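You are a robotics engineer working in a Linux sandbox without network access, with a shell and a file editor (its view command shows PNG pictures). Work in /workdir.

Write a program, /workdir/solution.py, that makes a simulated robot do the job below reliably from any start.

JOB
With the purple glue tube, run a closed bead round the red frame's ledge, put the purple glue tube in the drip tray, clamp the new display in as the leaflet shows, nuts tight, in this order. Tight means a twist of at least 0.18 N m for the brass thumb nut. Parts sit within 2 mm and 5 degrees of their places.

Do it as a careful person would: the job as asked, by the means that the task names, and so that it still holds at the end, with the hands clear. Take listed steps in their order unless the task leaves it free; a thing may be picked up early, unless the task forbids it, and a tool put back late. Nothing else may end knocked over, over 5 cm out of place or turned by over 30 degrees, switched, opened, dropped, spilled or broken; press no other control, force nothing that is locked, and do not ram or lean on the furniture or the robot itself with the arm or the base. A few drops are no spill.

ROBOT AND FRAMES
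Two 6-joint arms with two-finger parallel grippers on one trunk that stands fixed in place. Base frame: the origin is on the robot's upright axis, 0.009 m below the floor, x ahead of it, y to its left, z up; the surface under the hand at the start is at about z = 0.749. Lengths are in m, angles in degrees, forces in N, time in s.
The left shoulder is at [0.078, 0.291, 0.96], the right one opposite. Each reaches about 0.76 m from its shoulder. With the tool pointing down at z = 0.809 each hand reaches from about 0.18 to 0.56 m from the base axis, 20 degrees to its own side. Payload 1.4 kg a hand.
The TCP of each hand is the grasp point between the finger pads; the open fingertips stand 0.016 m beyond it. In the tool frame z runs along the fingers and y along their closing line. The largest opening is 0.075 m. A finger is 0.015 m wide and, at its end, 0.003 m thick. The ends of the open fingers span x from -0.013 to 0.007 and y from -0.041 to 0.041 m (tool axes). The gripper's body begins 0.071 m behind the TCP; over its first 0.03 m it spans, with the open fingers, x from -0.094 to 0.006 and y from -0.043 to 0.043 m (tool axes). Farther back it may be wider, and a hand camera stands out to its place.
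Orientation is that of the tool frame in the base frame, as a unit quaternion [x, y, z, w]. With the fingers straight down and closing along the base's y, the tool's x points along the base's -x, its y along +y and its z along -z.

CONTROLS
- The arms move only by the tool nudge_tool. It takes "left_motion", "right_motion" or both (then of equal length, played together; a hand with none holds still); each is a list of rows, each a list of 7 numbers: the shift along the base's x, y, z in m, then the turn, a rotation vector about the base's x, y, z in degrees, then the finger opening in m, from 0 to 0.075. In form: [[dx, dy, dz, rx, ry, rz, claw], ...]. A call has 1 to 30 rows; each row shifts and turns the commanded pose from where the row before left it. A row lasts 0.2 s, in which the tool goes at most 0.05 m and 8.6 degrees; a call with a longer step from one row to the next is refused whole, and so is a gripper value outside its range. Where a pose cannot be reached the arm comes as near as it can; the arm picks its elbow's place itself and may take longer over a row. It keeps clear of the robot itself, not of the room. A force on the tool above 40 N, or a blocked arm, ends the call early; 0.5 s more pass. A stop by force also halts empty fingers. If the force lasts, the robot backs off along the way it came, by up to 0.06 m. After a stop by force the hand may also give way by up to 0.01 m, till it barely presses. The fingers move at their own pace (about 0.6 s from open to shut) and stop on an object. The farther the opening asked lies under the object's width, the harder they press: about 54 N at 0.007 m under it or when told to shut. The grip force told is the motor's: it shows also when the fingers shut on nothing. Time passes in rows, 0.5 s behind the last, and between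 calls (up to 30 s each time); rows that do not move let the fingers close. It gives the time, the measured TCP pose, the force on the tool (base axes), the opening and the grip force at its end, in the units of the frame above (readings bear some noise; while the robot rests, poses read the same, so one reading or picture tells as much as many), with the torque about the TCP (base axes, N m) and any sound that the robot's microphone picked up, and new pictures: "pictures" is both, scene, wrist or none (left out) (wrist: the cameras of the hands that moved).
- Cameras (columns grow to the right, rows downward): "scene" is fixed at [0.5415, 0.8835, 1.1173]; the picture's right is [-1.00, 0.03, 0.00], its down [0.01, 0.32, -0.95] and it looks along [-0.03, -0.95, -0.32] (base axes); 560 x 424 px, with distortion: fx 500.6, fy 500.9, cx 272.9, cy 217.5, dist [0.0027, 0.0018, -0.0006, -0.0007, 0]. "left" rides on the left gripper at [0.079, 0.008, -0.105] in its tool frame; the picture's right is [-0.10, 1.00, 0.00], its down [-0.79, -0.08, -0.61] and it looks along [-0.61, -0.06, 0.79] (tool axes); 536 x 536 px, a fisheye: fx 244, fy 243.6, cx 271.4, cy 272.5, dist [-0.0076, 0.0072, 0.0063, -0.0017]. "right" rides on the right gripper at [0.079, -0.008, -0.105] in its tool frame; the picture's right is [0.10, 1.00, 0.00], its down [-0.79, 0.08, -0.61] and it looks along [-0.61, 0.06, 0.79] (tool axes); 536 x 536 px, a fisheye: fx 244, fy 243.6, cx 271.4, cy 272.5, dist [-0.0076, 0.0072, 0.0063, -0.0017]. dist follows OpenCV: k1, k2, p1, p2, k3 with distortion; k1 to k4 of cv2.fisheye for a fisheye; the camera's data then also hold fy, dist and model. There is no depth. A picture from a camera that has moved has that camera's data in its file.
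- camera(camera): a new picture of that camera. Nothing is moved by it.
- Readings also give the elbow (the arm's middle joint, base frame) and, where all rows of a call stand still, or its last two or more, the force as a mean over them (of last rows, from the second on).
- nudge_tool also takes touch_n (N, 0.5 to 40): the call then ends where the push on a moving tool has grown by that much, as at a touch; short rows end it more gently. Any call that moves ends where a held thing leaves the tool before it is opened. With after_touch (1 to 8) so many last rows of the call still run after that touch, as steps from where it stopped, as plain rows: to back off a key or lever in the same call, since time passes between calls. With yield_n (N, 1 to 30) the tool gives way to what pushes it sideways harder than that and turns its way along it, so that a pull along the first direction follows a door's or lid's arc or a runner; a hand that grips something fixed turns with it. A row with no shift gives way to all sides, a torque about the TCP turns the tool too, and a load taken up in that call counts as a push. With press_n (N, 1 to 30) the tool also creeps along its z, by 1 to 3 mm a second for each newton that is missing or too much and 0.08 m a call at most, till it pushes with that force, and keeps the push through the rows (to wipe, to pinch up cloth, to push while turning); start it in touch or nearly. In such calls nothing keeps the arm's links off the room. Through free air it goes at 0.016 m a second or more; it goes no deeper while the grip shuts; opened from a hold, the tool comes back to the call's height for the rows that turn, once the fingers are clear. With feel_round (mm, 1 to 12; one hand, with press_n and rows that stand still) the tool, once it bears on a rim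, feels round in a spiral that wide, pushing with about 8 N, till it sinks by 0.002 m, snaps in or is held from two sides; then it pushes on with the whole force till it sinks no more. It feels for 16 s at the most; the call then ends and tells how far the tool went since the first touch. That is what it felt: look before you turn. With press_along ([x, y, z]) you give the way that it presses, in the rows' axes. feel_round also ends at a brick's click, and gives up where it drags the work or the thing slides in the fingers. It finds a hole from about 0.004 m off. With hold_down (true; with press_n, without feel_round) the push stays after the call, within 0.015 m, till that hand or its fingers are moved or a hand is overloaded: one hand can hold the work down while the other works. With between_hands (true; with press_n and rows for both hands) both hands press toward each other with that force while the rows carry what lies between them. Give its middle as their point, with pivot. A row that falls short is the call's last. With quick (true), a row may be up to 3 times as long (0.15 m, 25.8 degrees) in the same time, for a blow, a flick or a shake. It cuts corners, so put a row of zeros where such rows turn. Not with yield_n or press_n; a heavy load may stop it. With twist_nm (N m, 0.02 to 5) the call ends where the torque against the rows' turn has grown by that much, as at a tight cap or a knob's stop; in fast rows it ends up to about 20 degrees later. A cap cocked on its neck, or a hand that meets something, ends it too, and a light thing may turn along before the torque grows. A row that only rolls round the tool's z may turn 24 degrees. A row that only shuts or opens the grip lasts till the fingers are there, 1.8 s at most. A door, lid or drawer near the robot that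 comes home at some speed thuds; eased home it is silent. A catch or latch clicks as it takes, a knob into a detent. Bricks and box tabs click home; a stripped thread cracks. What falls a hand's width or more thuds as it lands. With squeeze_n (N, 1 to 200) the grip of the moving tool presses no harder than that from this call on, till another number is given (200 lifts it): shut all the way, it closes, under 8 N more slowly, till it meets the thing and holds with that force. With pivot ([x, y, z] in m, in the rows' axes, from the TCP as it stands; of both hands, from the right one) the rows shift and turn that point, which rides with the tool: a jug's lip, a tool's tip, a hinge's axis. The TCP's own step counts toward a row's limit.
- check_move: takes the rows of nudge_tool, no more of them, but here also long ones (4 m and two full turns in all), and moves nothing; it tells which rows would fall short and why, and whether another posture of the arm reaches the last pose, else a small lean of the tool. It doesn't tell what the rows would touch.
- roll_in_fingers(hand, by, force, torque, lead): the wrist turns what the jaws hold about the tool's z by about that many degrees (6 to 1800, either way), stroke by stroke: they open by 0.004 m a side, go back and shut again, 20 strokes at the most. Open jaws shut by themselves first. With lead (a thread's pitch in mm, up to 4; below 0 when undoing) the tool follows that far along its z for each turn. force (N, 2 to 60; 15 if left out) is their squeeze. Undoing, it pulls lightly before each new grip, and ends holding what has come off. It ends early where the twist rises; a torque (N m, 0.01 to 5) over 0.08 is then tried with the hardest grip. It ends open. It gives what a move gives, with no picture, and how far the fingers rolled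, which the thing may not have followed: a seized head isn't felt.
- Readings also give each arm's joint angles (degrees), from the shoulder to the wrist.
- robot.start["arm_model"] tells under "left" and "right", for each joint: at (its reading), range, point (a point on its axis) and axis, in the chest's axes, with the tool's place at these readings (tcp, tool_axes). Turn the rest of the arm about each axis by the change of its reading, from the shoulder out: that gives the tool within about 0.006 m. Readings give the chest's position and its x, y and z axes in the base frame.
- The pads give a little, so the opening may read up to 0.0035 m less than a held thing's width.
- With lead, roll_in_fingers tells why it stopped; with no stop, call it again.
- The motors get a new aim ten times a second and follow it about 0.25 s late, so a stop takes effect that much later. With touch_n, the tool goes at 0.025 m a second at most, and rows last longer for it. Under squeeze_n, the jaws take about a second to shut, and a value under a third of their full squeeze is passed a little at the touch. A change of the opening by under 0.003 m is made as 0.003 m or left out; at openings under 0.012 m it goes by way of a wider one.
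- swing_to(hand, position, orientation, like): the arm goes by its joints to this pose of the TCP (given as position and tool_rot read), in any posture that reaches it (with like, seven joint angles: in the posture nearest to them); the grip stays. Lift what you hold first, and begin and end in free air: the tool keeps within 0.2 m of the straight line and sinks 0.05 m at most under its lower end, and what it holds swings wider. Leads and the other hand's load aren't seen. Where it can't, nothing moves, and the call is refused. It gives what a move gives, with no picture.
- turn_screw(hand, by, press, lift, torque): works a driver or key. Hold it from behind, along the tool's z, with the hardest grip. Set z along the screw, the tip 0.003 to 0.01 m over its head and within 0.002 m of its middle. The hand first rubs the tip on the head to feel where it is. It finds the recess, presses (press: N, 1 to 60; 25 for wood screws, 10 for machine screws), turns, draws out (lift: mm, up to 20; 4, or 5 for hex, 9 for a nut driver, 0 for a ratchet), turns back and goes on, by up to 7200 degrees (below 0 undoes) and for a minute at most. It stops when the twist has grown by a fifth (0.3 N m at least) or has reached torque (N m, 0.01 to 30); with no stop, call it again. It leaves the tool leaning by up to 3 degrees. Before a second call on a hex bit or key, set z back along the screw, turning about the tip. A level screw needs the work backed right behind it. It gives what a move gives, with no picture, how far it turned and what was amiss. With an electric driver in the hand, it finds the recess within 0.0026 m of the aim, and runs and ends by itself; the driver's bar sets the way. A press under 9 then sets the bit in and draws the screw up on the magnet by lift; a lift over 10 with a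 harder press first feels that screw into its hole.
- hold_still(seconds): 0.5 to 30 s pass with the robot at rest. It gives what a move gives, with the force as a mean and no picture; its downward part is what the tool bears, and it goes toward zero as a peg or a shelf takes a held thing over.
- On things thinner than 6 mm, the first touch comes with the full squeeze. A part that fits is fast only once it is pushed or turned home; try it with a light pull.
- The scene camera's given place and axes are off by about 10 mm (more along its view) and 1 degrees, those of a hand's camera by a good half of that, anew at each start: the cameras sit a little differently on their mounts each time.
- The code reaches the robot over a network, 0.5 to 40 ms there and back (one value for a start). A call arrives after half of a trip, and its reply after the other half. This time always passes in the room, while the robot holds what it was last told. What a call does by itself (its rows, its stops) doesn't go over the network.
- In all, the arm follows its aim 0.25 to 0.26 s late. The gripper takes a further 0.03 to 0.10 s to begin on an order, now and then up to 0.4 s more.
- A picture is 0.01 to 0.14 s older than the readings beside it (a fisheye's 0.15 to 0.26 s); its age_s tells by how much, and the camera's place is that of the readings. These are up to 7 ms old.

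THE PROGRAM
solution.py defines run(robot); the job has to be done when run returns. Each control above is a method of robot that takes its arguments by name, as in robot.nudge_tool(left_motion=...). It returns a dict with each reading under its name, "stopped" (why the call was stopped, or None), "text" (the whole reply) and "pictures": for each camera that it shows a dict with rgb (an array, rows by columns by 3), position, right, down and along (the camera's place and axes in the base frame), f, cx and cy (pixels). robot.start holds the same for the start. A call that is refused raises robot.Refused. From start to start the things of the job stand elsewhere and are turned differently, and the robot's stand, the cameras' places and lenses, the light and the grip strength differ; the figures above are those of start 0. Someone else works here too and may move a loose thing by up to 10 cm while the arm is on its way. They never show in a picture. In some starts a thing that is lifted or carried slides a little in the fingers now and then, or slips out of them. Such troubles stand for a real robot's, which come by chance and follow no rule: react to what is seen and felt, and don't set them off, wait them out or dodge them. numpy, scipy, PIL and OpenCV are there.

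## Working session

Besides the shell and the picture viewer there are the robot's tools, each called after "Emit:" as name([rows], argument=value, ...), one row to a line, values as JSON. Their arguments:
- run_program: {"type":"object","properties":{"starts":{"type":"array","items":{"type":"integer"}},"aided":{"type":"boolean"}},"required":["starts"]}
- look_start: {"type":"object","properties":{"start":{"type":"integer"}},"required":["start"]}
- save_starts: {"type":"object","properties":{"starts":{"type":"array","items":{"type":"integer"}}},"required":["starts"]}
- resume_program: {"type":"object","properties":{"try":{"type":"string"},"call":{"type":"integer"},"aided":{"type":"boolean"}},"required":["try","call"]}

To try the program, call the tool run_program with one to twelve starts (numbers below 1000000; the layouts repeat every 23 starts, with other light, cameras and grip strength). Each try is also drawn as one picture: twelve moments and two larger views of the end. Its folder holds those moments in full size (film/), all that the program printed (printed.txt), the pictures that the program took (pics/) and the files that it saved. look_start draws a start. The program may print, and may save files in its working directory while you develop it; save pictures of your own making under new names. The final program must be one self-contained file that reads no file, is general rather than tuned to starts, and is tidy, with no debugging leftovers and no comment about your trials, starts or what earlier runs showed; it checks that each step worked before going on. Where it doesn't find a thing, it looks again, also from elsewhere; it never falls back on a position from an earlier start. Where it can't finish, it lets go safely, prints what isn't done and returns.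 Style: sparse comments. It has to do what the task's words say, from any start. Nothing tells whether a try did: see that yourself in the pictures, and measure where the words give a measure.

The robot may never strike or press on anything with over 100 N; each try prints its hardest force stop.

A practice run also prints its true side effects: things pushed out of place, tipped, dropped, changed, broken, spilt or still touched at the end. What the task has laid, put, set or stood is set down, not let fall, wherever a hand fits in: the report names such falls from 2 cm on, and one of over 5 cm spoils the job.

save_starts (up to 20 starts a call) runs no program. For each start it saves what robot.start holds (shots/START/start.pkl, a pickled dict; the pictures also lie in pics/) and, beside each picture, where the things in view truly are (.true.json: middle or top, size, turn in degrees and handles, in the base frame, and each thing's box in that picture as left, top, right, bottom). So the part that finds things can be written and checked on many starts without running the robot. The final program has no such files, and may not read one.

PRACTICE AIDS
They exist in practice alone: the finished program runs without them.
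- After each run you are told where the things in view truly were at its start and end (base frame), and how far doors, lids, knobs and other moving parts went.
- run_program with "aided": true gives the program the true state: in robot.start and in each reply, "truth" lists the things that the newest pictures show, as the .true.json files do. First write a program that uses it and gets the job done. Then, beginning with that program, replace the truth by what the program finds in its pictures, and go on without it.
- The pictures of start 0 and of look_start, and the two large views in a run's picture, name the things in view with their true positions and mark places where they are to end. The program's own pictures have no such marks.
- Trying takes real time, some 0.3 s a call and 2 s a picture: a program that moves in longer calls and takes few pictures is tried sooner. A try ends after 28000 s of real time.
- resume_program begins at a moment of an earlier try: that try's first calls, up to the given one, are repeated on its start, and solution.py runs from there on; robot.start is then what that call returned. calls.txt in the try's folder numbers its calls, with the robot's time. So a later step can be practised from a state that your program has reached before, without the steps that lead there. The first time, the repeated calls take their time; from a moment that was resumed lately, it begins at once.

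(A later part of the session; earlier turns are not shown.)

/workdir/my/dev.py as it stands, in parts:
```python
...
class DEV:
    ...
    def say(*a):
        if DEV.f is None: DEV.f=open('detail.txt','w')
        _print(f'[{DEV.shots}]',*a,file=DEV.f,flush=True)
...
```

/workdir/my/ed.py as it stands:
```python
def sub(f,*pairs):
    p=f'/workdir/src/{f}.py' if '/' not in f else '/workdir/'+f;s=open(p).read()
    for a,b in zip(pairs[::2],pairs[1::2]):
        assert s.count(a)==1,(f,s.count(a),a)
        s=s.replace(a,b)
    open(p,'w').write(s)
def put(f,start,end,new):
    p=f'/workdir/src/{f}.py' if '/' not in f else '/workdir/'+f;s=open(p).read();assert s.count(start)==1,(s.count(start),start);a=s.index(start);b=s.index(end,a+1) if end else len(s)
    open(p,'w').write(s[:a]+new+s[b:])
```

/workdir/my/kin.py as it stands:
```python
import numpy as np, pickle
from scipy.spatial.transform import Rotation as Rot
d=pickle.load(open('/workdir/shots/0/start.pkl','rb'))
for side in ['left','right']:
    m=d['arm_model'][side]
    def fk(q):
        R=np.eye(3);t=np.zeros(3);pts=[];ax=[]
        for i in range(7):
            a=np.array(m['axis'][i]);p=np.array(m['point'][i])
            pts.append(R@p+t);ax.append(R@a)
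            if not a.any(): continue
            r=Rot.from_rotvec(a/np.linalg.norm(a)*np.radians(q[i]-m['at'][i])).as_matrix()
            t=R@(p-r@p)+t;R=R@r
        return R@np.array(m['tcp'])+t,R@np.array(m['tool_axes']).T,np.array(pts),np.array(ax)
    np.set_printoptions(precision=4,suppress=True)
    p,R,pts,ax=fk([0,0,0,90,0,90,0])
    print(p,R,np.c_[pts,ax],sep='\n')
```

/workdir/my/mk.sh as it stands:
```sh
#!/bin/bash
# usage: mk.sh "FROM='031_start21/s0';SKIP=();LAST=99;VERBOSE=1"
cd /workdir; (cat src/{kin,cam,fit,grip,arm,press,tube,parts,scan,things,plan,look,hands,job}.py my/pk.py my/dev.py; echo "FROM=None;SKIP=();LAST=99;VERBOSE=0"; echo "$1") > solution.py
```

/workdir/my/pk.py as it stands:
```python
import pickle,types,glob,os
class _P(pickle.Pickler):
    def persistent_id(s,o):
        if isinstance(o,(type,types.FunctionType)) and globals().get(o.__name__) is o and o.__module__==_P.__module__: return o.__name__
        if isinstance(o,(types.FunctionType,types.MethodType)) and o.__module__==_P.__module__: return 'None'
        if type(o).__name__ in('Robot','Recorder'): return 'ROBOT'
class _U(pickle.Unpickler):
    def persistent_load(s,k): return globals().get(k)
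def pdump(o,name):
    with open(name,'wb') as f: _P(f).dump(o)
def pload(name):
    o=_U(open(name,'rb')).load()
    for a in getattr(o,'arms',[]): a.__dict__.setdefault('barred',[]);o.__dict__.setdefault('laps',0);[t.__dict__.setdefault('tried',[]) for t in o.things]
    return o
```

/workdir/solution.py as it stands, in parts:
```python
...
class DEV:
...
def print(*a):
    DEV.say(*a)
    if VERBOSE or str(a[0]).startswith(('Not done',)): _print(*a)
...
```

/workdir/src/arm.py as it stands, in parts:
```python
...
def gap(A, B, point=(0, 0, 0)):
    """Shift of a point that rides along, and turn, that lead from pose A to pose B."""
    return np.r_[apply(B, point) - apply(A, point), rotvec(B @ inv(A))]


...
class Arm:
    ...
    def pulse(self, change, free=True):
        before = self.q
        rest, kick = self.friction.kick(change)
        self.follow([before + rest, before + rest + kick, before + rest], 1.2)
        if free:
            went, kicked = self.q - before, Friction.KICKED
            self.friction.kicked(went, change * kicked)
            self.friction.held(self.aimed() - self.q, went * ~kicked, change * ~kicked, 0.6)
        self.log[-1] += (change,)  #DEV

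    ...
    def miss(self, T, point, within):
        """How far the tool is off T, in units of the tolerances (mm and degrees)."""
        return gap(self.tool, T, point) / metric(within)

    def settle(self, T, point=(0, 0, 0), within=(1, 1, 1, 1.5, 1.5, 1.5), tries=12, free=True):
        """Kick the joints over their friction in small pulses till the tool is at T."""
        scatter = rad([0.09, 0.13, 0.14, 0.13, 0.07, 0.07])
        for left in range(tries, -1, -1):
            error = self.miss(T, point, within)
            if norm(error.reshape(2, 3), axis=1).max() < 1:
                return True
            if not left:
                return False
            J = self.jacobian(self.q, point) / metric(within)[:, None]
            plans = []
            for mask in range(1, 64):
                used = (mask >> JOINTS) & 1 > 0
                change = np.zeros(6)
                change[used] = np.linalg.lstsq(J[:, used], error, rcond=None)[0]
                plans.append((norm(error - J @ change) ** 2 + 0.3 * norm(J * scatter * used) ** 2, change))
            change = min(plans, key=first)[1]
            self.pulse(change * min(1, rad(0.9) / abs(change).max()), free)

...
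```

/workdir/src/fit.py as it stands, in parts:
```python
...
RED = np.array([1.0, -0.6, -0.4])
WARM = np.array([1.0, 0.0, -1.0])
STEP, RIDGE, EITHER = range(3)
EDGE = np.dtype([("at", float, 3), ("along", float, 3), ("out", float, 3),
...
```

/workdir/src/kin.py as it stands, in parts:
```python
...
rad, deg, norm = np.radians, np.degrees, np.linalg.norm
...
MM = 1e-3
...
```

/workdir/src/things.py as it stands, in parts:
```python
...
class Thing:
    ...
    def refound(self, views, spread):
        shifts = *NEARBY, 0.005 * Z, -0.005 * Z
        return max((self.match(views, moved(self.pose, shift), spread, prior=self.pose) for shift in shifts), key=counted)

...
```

```bash
cd /workdir && cat > my/final.py <<'E'
# builds the tidy file: final.py [target]
import sys,re,ast,collections
text=''.join(open(f'/workdir/src/{f}.py').read() for f in 'kin cam fit grip arm press tube parts scan things plan look hands job'.split())
text=''.join(l for l in text.splitlines(True) if '#DEV' not in l)
open(sys.argv[1] if len(sys.argv)>1 else '/workdir/solution.py','w').write(text)
tree=ast.parse(text);stored=collections.Counter();loaded=collections.Counter()
for n in ast.walk(tree):
    if isinstance(n,(ast.FunctionDef,ast.ClassDef)): stored[n.name]+=1
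    elif isinstance(n,ast.Name): (loaded if isinstance(n.ctx,ast.Load) else stored)[n.id]+=1
    elif isinstance(n,ast.Attribute): (loaded if isinstance(n.ctx,ast.Load) else stored)[n.attr]+=1
    elif isinstance(n,ast.alias): stored[n.asname or n.name]+=1
print('unused',[k for k in stored if not loaded[k] and not k.startswith('_')])
for f in ast.walk(tree):
    if isinstance(f,ast.FunctionDef):
        L={n.id for n in ast.walk(f) if isinstance(n,ast.Name) and isinstance(n.ctx,ast.Load)}
        S={n.id for n in ast.walk(f) if isinstance(n,ast.Name) and isinstance(n.ctx,ast.Store)}|{a.arg for a in f.args.args}
        if S-L-{'_','self'}: print(' in',f.name,S-L-{'_','self'})
print('lines',text.count('\n'),'longest',max(map(len,text.splitlines())),'DEV' in text)
E
python my/final.py /tmp/final.py; cat src/kin.py src/cam.py src/grip.py src/scan.py
```

```text
unused ['WARM']
 in showing {'T'}
lines 2237 longest 150 False
import contextlib
import copy
import functools
import itertools
import math
import operator

import cv2
import numpy as np
from scipy import ndimage
from scipy.optimize import least_squares
from scipy.spatial import ConvexHull
from scipy.spatial.distance import cdist
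from scipy.spatial.transform import Rotation

rad, deg, norm = np.radians, np.degrees, np.linalg.norm
first, counted = operator.itemgetter(0), operator.attrgetter("count")
X, Y, Z = np.eye(3)
MM = 1e-3


# ---------------------------------------------------------------- geometry

def rot(vector):
    return cv2.Rodrigues(np.asarray(vector, float))[0]


def rotvec(matrix):
    return Rotation.from_matrix(matrix[:3, :3]).as_rotvec()


def pose(position=(0, 0, 0), axes=None):
    T = np.eye(4)
    T[:3, 3] = position
    if axes is not None:
        T[:3, :3] = axes
    return T


def inv(T):
    return pose(-T[:3, :3].T @ T[:3, 3], T[:3, :3].T)


def apply(T, points):
    return np.asarray(points, float) @ T[:3, :3].T + T[:3, 3]


def unit(v):
    v = np.asarray(v, float)
    return v / norm(v, axis=-1, keepdims=True)


def metric(spread):
    return np.r_[np.multiply(spread[:3], MM), rad(spread[3:])]


def wrap(angle, period=2 * np.pi):
    return (angle + period / 2) % period - period / 2


# -------------------------------------------------------------- kinematics

class Chain:
    """Closed-form kinematics of one arm: yaw, three pitches, wrist yaw, roll."""

    SHOULDER, UPPER, FORE, FORE_UP, WRIST, HAND, CRANK = 0.02, 0.264, 0.245, 0.06, 0.074, 0.1662, 0.044
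    TOOL = np.array([[0.0, 0, 1], [0, 1, 0], [-1, 0, 0]])
    LOW = rad([-140, -80, -72, -86, -86, -116])
    HIGH = rad([140, 112, 80, 86, 86, 116])

    def __init__(self, side, start):
        self.side = side
        self.sign = np.array([-1, 1, 1, 1, 1, -1] if side == "left" else [1, 1, 1, 1, -1, 1])
        points = start["arm_model"][side]["point"]
        self.foot = np.array([*points[0][:2], points[1][2]]) + start["chest position"]

    def joints(self, reply):
        told = np.delete(reply[self.side + "_joint angles"], 2) - [0, 0, 90, 0, 90, 0]
        return rad(told) * self.sign

    def links(self, q):
        R = rot(Z * q[0])
        shoulder = self.foot + R[:, 0] * self.SHOULDER
        R = R @ rot(Y * q[1])
        elbow = shoulder + R[:, 2] * self.UPPER
        R = R @ rot(Y * q[2])
        crook = elbow + R[:, 2] * self.FORE_UP
        wrist = crook + R[:, 0] * self.FORE
        R = R @ rot(Y * q[3])
        knuckle = wrist + R[:, 0] * self.WRIST
        motor = knuckle + R[:, 2] * 0.06
        R = R @ rot(Z * q[4]) @ rot(X * q[5])
        return [shoulder, elbow, crook, wrist, motor, knuckle], pose(knuckle + R @ [self.HAND, 0, -self.CRANK], R @ self.TOOL)

    def forward(self, q):
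        return self.links(q)[1]

    def inverse(self, T):
        w = T[:3, 3] - self.HAND * T[:3, 2] - self.CRANK * T[:3, 0] - self.foot
        yaw = math.atan2(w[1], w[0])
        M = rot(-Z * yaw) @ T[:3, :3] @ self.TOOL.T
        pitch = math.atan2(-M[2, 0], M[0, 0])
        r = math.hypot(w[0], w[1]) - self.SHOULDER - self.WRIST * math.cos(pitch)
        h = w[2] + self.WRIST * math.sin(pitch)
        fore = math.hypot(self.FORE, self.FORE_UP)
        c = (r * r + h * h - self.UPPER ** 2 - fore ** 2) / (2 * self.UPPER * fore)
        if abs(c) > 1:
            return None
        bend = math.acos(c)
        lift = math.atan2(r, h) - math.atan2(fore * math.sin(bend), self.UPPER + fore * c)
        elbow = bend - math.atan2(self.FORE, self.FORE_UP)
        return np.array([yaw, lift, elbow, pitch - lift - elbow,
                         math.asin(np.clip(M[1, 0], -1, 1)), math.atan2(-M[1, 2], M[1, 1])])


# ----------------------------------------------------------------- cameras

class View:
    """One picture with its lens and the camera's pose."""

    def __init__(self, picture):
        self.rgb = np.asarray(picture["rgb"], np.float32)
        axes = np.array([picture["right"], picture["down"], picture["along"]], float).T
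        self.pose = pose(picture["position"], rot(rotvec(axes)))
        self.focal = np.array([picture["f"], picture.get("fy", picture["f"])])
        self.centre = np.array([picture["cx"], picture["cy"]])
        self.dist = np.asarray(picture.get("dist", np.zeros(5)), float)
        self.fisheye = picture.get("model") == "fisheye"
        h, w = self.rgb.shape[:2]
        self.usable = np.zeros((h, w), np.uint8)
        self.usable[2:-2, 2:-2] = 1
        if self.fisheye:
            rows, cols = np.mgrid[:h, :w]
            self.usable[np.hypot(cols - self.centre[0], rows - self.centre[1]) > w / 2 - 3] = 0

    def _bend(self, t):
        k = self.dist
        if self.fisheye:
            return 1 + t ** 2 * (k[0] + t ** 2 * (k[1] + t ** 2 * (k[2] + t ** 2 * k[3])))
        return 1 + t ** 2 * (k[0] + t ** 2 * k[1])

    def project(self, p):
        p = np.asarray(p, float)
        r = np.hypot(p[..., 0], p[..., 1]) + 1e-12
        t = np.minimum(np.arctan2(r, p[..., 2]), 1.4)
        if not self.fisheye:
            t = np.tan(t)
        return p[..., :2] * (t * self._bend(t) / r)[..., None] * self.focal + self.centre

    def pixel(self, points):
        return self.project(apply(inv(self.pose), points))

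    def ray(self, pixels):
        m = (np.asarray(pixels, float) - self.centre) / self.focal
        t = r = norm(m, axis=-1, keepdims=True) + 1e-12
        for _ in range(4):
            t = r / self._bend(t)
        if not self.fisheye:
            t = np.arctan(t)
        return np.concatenate([m / r * np.sin(t), np.cos(t)], -1)

    def sample(self, image, pixels, how=cv2.INTER_LINEAR):
        uv = np.asarray(pixels, np.float32)
        flat = uv.reshape(-1, uv.shape[-2], 2)
        return cv2.remap(image, flat, None, how).reshape(uv.shape[:-1] + image.shape[2:])

    def sees(self, pixels):
        return self.sample(self.usable, pixels, cv2.INTER_NEAREST) > 0

    def within(self, T):
        """The same view, placed in the frame T."""
        view = copy.copy(self)
        view.pose = inv(T) @ self.pose
        return view

    def without(self, T, solids):
        """The same view less the pixels that convex solids at pose T cover."""
        view = copy.copy(self)
        view.usable = self.usable.copy()
        for solid in solids:
            points = apply(inv(self.pose) @ T, ((solid[:, None] + solid) / 2).reshape(-1, 3))
            points = points[points[:, 2] > 0]
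            if len(points) > 2:
                hull = cv2.convexHull(np.round(self.project(points)).astype(np.int32))
                cv2.fillConvexPoly(view.usable, hull, 0)
                cv2.polylines(view.usable, [hull], True, 0, 4)
        return view


# ------------------------------------------------------------- the gripper

OPEN = 0.075
FINGER_BACK = np.array([[6.2, 1.3, 16], [6.2, 2.9, 13.05], [6.25, 7.5, -12.5], [6.4, 10.7, -20.55], [6.45, 22.35, -48.3]]) * MM
FINGER_PAD = np.array([[-5.35, 0.1, 14.4], [-17.5, 0.05, 0.2], [-35.3, 1.3, -19.2]]) * MM
PLAIN_ROOT = np.array([[6.25, 25.25, -54.6], [6.3, 25.2, -62.7], [-24.2, 24.55, -63.1]]) * MM
RACK_ROOT = np.array([[5.8, 23.75, -52.7], [5.4, 24.15, -70.6], [-25.4, 26.2, -69.3]]) * MM
RACK = np.array([[7.1, -10, -64.9], [7.1, -27, -64.9]]) * MM
MOTOR = np.array([[-35.55, 27.3, -100], [-35.55, 27.3, -125]]) * MM


def gripper_edges(side, opening):
    rack = 1 if side == "left" else -1
    parts = [strand((RACK + Y * opening / 2) * [1, rack, 1], Z, LIGHT)]
    for s in (1, -1):
        root = RACK_ROOT if s == rack else PLAIN_ROOT
        for line, out in ((FINGER_BACK, Y), (root, Y), (FINGER_PAD, -Y)):
            parts.append(strand((line + Y * opening / 2) * [1, s, 1], s * out, LIGHT))
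        parts.append(strand(MOTOR * [1, s, 1], s * Y, LIGHT))
    return np.concatenate(parts)


def box(xs, ys, zs):
    return np.array([[x, y, z] for x in xs for y in ys for z in zs], float)


def gripper_solids(opening, tips=(1, -1)):
    solids = [box((-0.085, 0.004), (-0.042, 0.042), (-0.072, -0.088)),
              box((-0.07, -0.012), (-0.04, 0.04), (-0.085, -0.098)),
              np.r_[circle(0.03, -0.09, (-0.044, 0), 8), circle(0.03, -0.22, (-0.044, 0), 8)]]
    tip = np.r_[FINGER_BACK[:3], FINGER_PAD[:2], [[0.006, 0, 0.016], [0.006, 0, -0.013]]]
    root = np.r_[FINGER_BACK[2:], FINGER_PAD[1:], box((-0.085, 0.006), (0.003, 0.025), (-0.055, -0.07))]
    solids += [(part + Y * opening / 2) * [1, s, 1] for part, sides in ((tip, tips), (root, (1, -1))) for s in sides]
    return solids + [box((0, 0.007), (-0.04, 0.04), (-0.065, -0.075))]


def find_mount(view, side, tool, opening):
    """The hand camera's true pose in the tool frame, from the outline of the fingers."""
    told = inv(tool) @ view.pose
    edges = gripper_edges(side, opening)
    edges["at"] -= told[:3, 3]
    view.pose = pose(axes=told[:3, :3])
    shifts = [np.zeros(3), *(0.008 * np.eye(3)), *(-0.008 * np.eye(3))]
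    best = max((Fit([view], edges, pose(shift), (5, 5, 6, 0.4, 0.4, 0.4), (16, 8, 4, 2), np.eye(4)) for shift in shifts),
               key=lambda fit: fit.count)
    return pose(told[:3, 3]) @ inv(best.pose) @ view.pose


# ----------------------------------------------------- searching the bench

CELL = 0.003
BENCH = np.stack(np.meshgrid(np.arange(0.14, 0.86, CELL), np.arange(-0.7, 0.64, CELL), [0.0], indexing="ij"), -1)[:, :, 0]


def around(point, reach):
    inside = abs(BENCH - np.clip(point, BENCH[0, 0], BENCH[-1, -1])) < reach
    return BENCH[np.ix_(inside[:, 0, 0], inside[0, :, 1])]


def sharpness(view, points):
    rays = view.pose[:3, 3] - points
    return np.maximum(rays[..., 2], 0.02) / norm(rays, axis=-1) ** 3


def slopes(views, points):
    """Colour gradient over a level grid, blended from all views."""
    total, weights = 0, 1e-3
    for view in views:
        uv = view.pixel(points)
        colour = view.sample(view.rgb, uv)
        weight = (cv2.erode(view.sees(uv).astype(np.uint8), None) * sharpness(view, points) ** 2).astype(np.float32)
        total += np.stack([cv2.Sobel(colour, -1, 0, 1), cv2.Sobel(colour, -1, 1, 0)]) * weight[..., None]
        weights += weight[..., None]
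    return total / weights / 8


def scan(views, edges, ground, yaws, count):
    """The poses on a level grid where a model's edges show best."""
    edges = edges(Z) if callable(edges) else edges
    edges = edges[edges["kind"] != RIDGE]
    edges = edges[::max(1, len(edges) // 70)]
    rows, cols, rim = *ground.shape[:2], 60

    @functools.cache
    def field(level):
        return slopes(views, ground + Z * level * 0.008)

    @functools.cache
    def response(level, tint, either, sector):
        down, right = field(level) if either else field(level) @ np.float32(tint)[:, None]
        c, s = math.cos(sector * np.pi / 12), math.sin(sector * np.pi / 12)
        across, along = down * c + right * s, norm(right * c - down * s, axis=2)
        across = norm(across, axis=2) if either else across[..., 0]
        return np.pad(cv2.dilate(np.maximum(across - along, 0) / (abs(across) + 1.5), None), rim)

    scores = np.zeros((len(yaws), rows, cols), np.float32)
    for score, yaw in zip(scores, yaws):
        for edge in shifted(edges, pose(axes=rot(Z * yaw))):
            i, j = np.round(edge["at"][:2] / CELL).astype(int) + rim
            sector = round(math.atan2(edge["out"][1], edge["out"][0]) * 12 / np.pi) % 24
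            score += response(round(edge["at"][2] / 0.008), tuple(edge["tint"]), edge["kind"] == EITHER, sector)[i:i + rows, j:j + cols]
        score[:] = cv2.blur(score, (3, 3))
    seeds = []
    for _ in range(count):
        k, i, j = np.unravel_index(scores.argmax(), scores.shape)
        seeds.append(pose(ground[i, j], rot(Z * yaws[k])))
        scan.last.append(scores[k, i, j] / len(edges))  #DEV
        scores[abs(wrap(yaws - yaws[k])) < rad(25), max(i - 5, 0):i + 6, max(j - 5, 0):j + 6] = 0
    return seeds
scan.last = []  #DEV


def nearest(views, T, size, count=6):
    """The views that show most of a thing at T, and largest."""
    points = apply(T, circle(size, 0.01, count=8))
    worth = [(view.sees(view.pixel(points)) * sharpness(view, points) ** 0.5).sum() for view in views]
    return [views[k] for k in np.argsort(worth)[:-count - 1:-1]]


def tones(views, points):
    """The logarithm of the points' colour in each view that shows them."""
    pixels = [view.pixel(points) for view in views]
    return np.ma.stack([np.ma.array(np.log(view.sample(view.rgb, uv) + 25), mask=np.dstack([~view.sees(uv)] * 3))
                        for view, uv in zip(views, pixels)])


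def purple_patches(views, points):
    """Poses of the purple patches of about the tube's size, with y along them."""
    colour = tones(views, points)
    purple = ((colour[..., ::2].min(3) - colour[..., 1] > 0.11).mean(0) > 0.55).filled(False)
    labels, count = ndimage.label(ndimage.binary_dilation(purple, iterations=4))
    for label in range(count):
        patch = points[purple & (labels == label + 1)]
        middle, size, turn = cv2.minAreaRect(patch[:, :2].astype(np.float32))
        if len(patch) > 15 and 0.045 < max(size) < 0.11:
            yield pose([*middle, patch[0, 2]], rot(Z * rad(turn + 90 * (size[0] > size[1]))))


class Ground:
    """Where the green mat lies bare, and where unknown things stand up from it."""

    GRID = BENCH[::3, ::3]

    def __init__(self, views, table):
        flat = tones(views, self.GRID + Z * table)
        cast = np.ma.median(flat - np.ma.median(flat, 0), (1, 2), keepdims=True)
        ground = np.ma.median(flat - cast, 0)
        mat = ndimage.binary_opening((ground[..., 1] - ground[..., ::2].max(2) > 0.08).filled(False))
        green = np.ma.median(ground[mat], 0)
        self.bare = ((ground - green).std(2) < 0.05).filled(False)
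        self.dull = (ground.std(2) < 0.15).filled(False) & ~self.bare
        mat = cv2.fillConvexPoly(mat.astype(np.uint8), cv2.convexHull(np.argwhere(mat.T)), 1)
        mat = ndimage.binary_erosion(mat, iterations=6, border_value=1)
        posts = []
        for height in (0.03, 0.045, 0.06):
            layer = tones(views, self.GRID + Z * (table + height)) - cast
            usual = np.ma.median(layer, 0)
            alike = (((layer - usual).std(3) < 0.09).mean(0) > 0.7) & (layer.count(0)[..., 0] >= 3)
            vivid = ((usual - green).std(2) > 0.11) & (usual.std(2) > 0.15)
            posts.append(self.GRID[mat & (alike & vivid).filled(False)] + Z * (table + height))
        self.posts = np.concatenate(posts)
        self.dull &= mat

    def cells(self, points):
        return tuple(np.clip(np.round((points - self.GRID[0, 0])[..., :2] / (3 * CELL)), 0, np.subtract(self.bare.shape, 1)).astype(int).T)

    def free(self, beside=None):
        """How far each cell is from anything but the mat, or the flat sheet under a given point."""
        sheets, _ = ndimage.label(self.dull)
        clear = self.bare if beside is None else self.bare | self.dull & (sheets == sheets[self.cells(beside)])
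        return ndimage.distance_transform_edt(ndimage.binary_closing(clear)) * 3 * CELL
```

```bash
cd /workdir && cat > /tmp/e1.py <<'E'
import sys; sys.path.insert(0,'my')
from ed import *
sub('fit','WARM = np.array([1.0, 0.0, -1.0])\n','')
sub('grip','''for shift in shifts),
               key=lambda fit: fit.count)''','''for shift in shifts), key=counted)''')
sub('arm','''        self.log[-1] += (change,)  #DEV''','''        self.log[-1] += (change, self.friction.state.copy())  #DEV''',
'''        for left in range(tries, -1, -1):
            error = self.miss(T, point, within)
''','''        offs = []  #DEV
        for left in range(tries, -1, -1):
            error = self.miss(T, point, within)
            offs.append(norm(gap(self.tool, T, point)[:3]) / MM); offs[-1] > min(offs) + 4 and DEV.say("STRAY", self.side, len(self.log), np.array(offs))  #DEV
''')
E
python /tmp/e1.py; grep -n WARM src/*.py; sleep 200; cat /tmp/smoke.txt | cut -c1-120 | tail -9; my/mk.sh ""; df -h /workdir | tail -1
```

```text
12 885 914 1005 1068 1145 1217 1405 1463 1631 1697 1901 1968 2138 2209 cpu 33
13 601 631 714 772 851 919 1080 1144 1312 1374 1537 1604 1773 1839 cpu 33
14 754 785 874 928 1015 1081 1247 1303 1468 1540 1710 1777 1947 2000 cpu 36
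15 1059 1090 1180 1233 1313 1371 1565 1630 1797 1862 2031 2095 2261 2332 cpu 35
16 542 571 652 703 788 900 1065 1130 1298 1360 1528 1591 1763 1828 cpu 40
17 729 761 846 896 967 1030 1217 1278 1441 1505 1693 1761 1929 1999 cpu 32
18 699 730 817 871 967 1032 1222 1286 1447 1507 1673 1743 1909 1979 cpu 32
19 540 571 652 704 786 853 1018 1124 1290 1362 1528 1590 1755 1809 cpu 37
20 537 569 650 709 787 846 1012 1075 1242 1313 1477 1542 1713 1778 cpu 32
/dev/vda        252G  5.1G   77G   7% /
```

```bash
cd /workdir; tail -3 /tmp/smoke.txt | cut -c1-120; pgrep -af smoke; grep -c STRAY solution.py; tail -3 solution.py; python -c "import ast;ast.parse(open('solution.py').read())"; ls runs | tail -3
```

```text
20 537 569 650 709 787 846 1012 1075 1242 1313 1477 1542 1713 1778 cpu 32
21 559 597 680 732 815 880 1049 1111 1277 1343 1505 1574 1745 1810 cpu 33
22 536 568 650 701 770 839 1008 1074 1241 1308 1473 1539 1709 1763 cpu 34
1
        job.shots=DEV.shots;pdump(job,'end.pkl');_print(' '.join(line_),'pics',DEV.shots,'cpu',round(time.process_time()))
FROM=None;SKIP=();LAST=99;VERBOSE=0

049_start87
050_start85
051_start69
```

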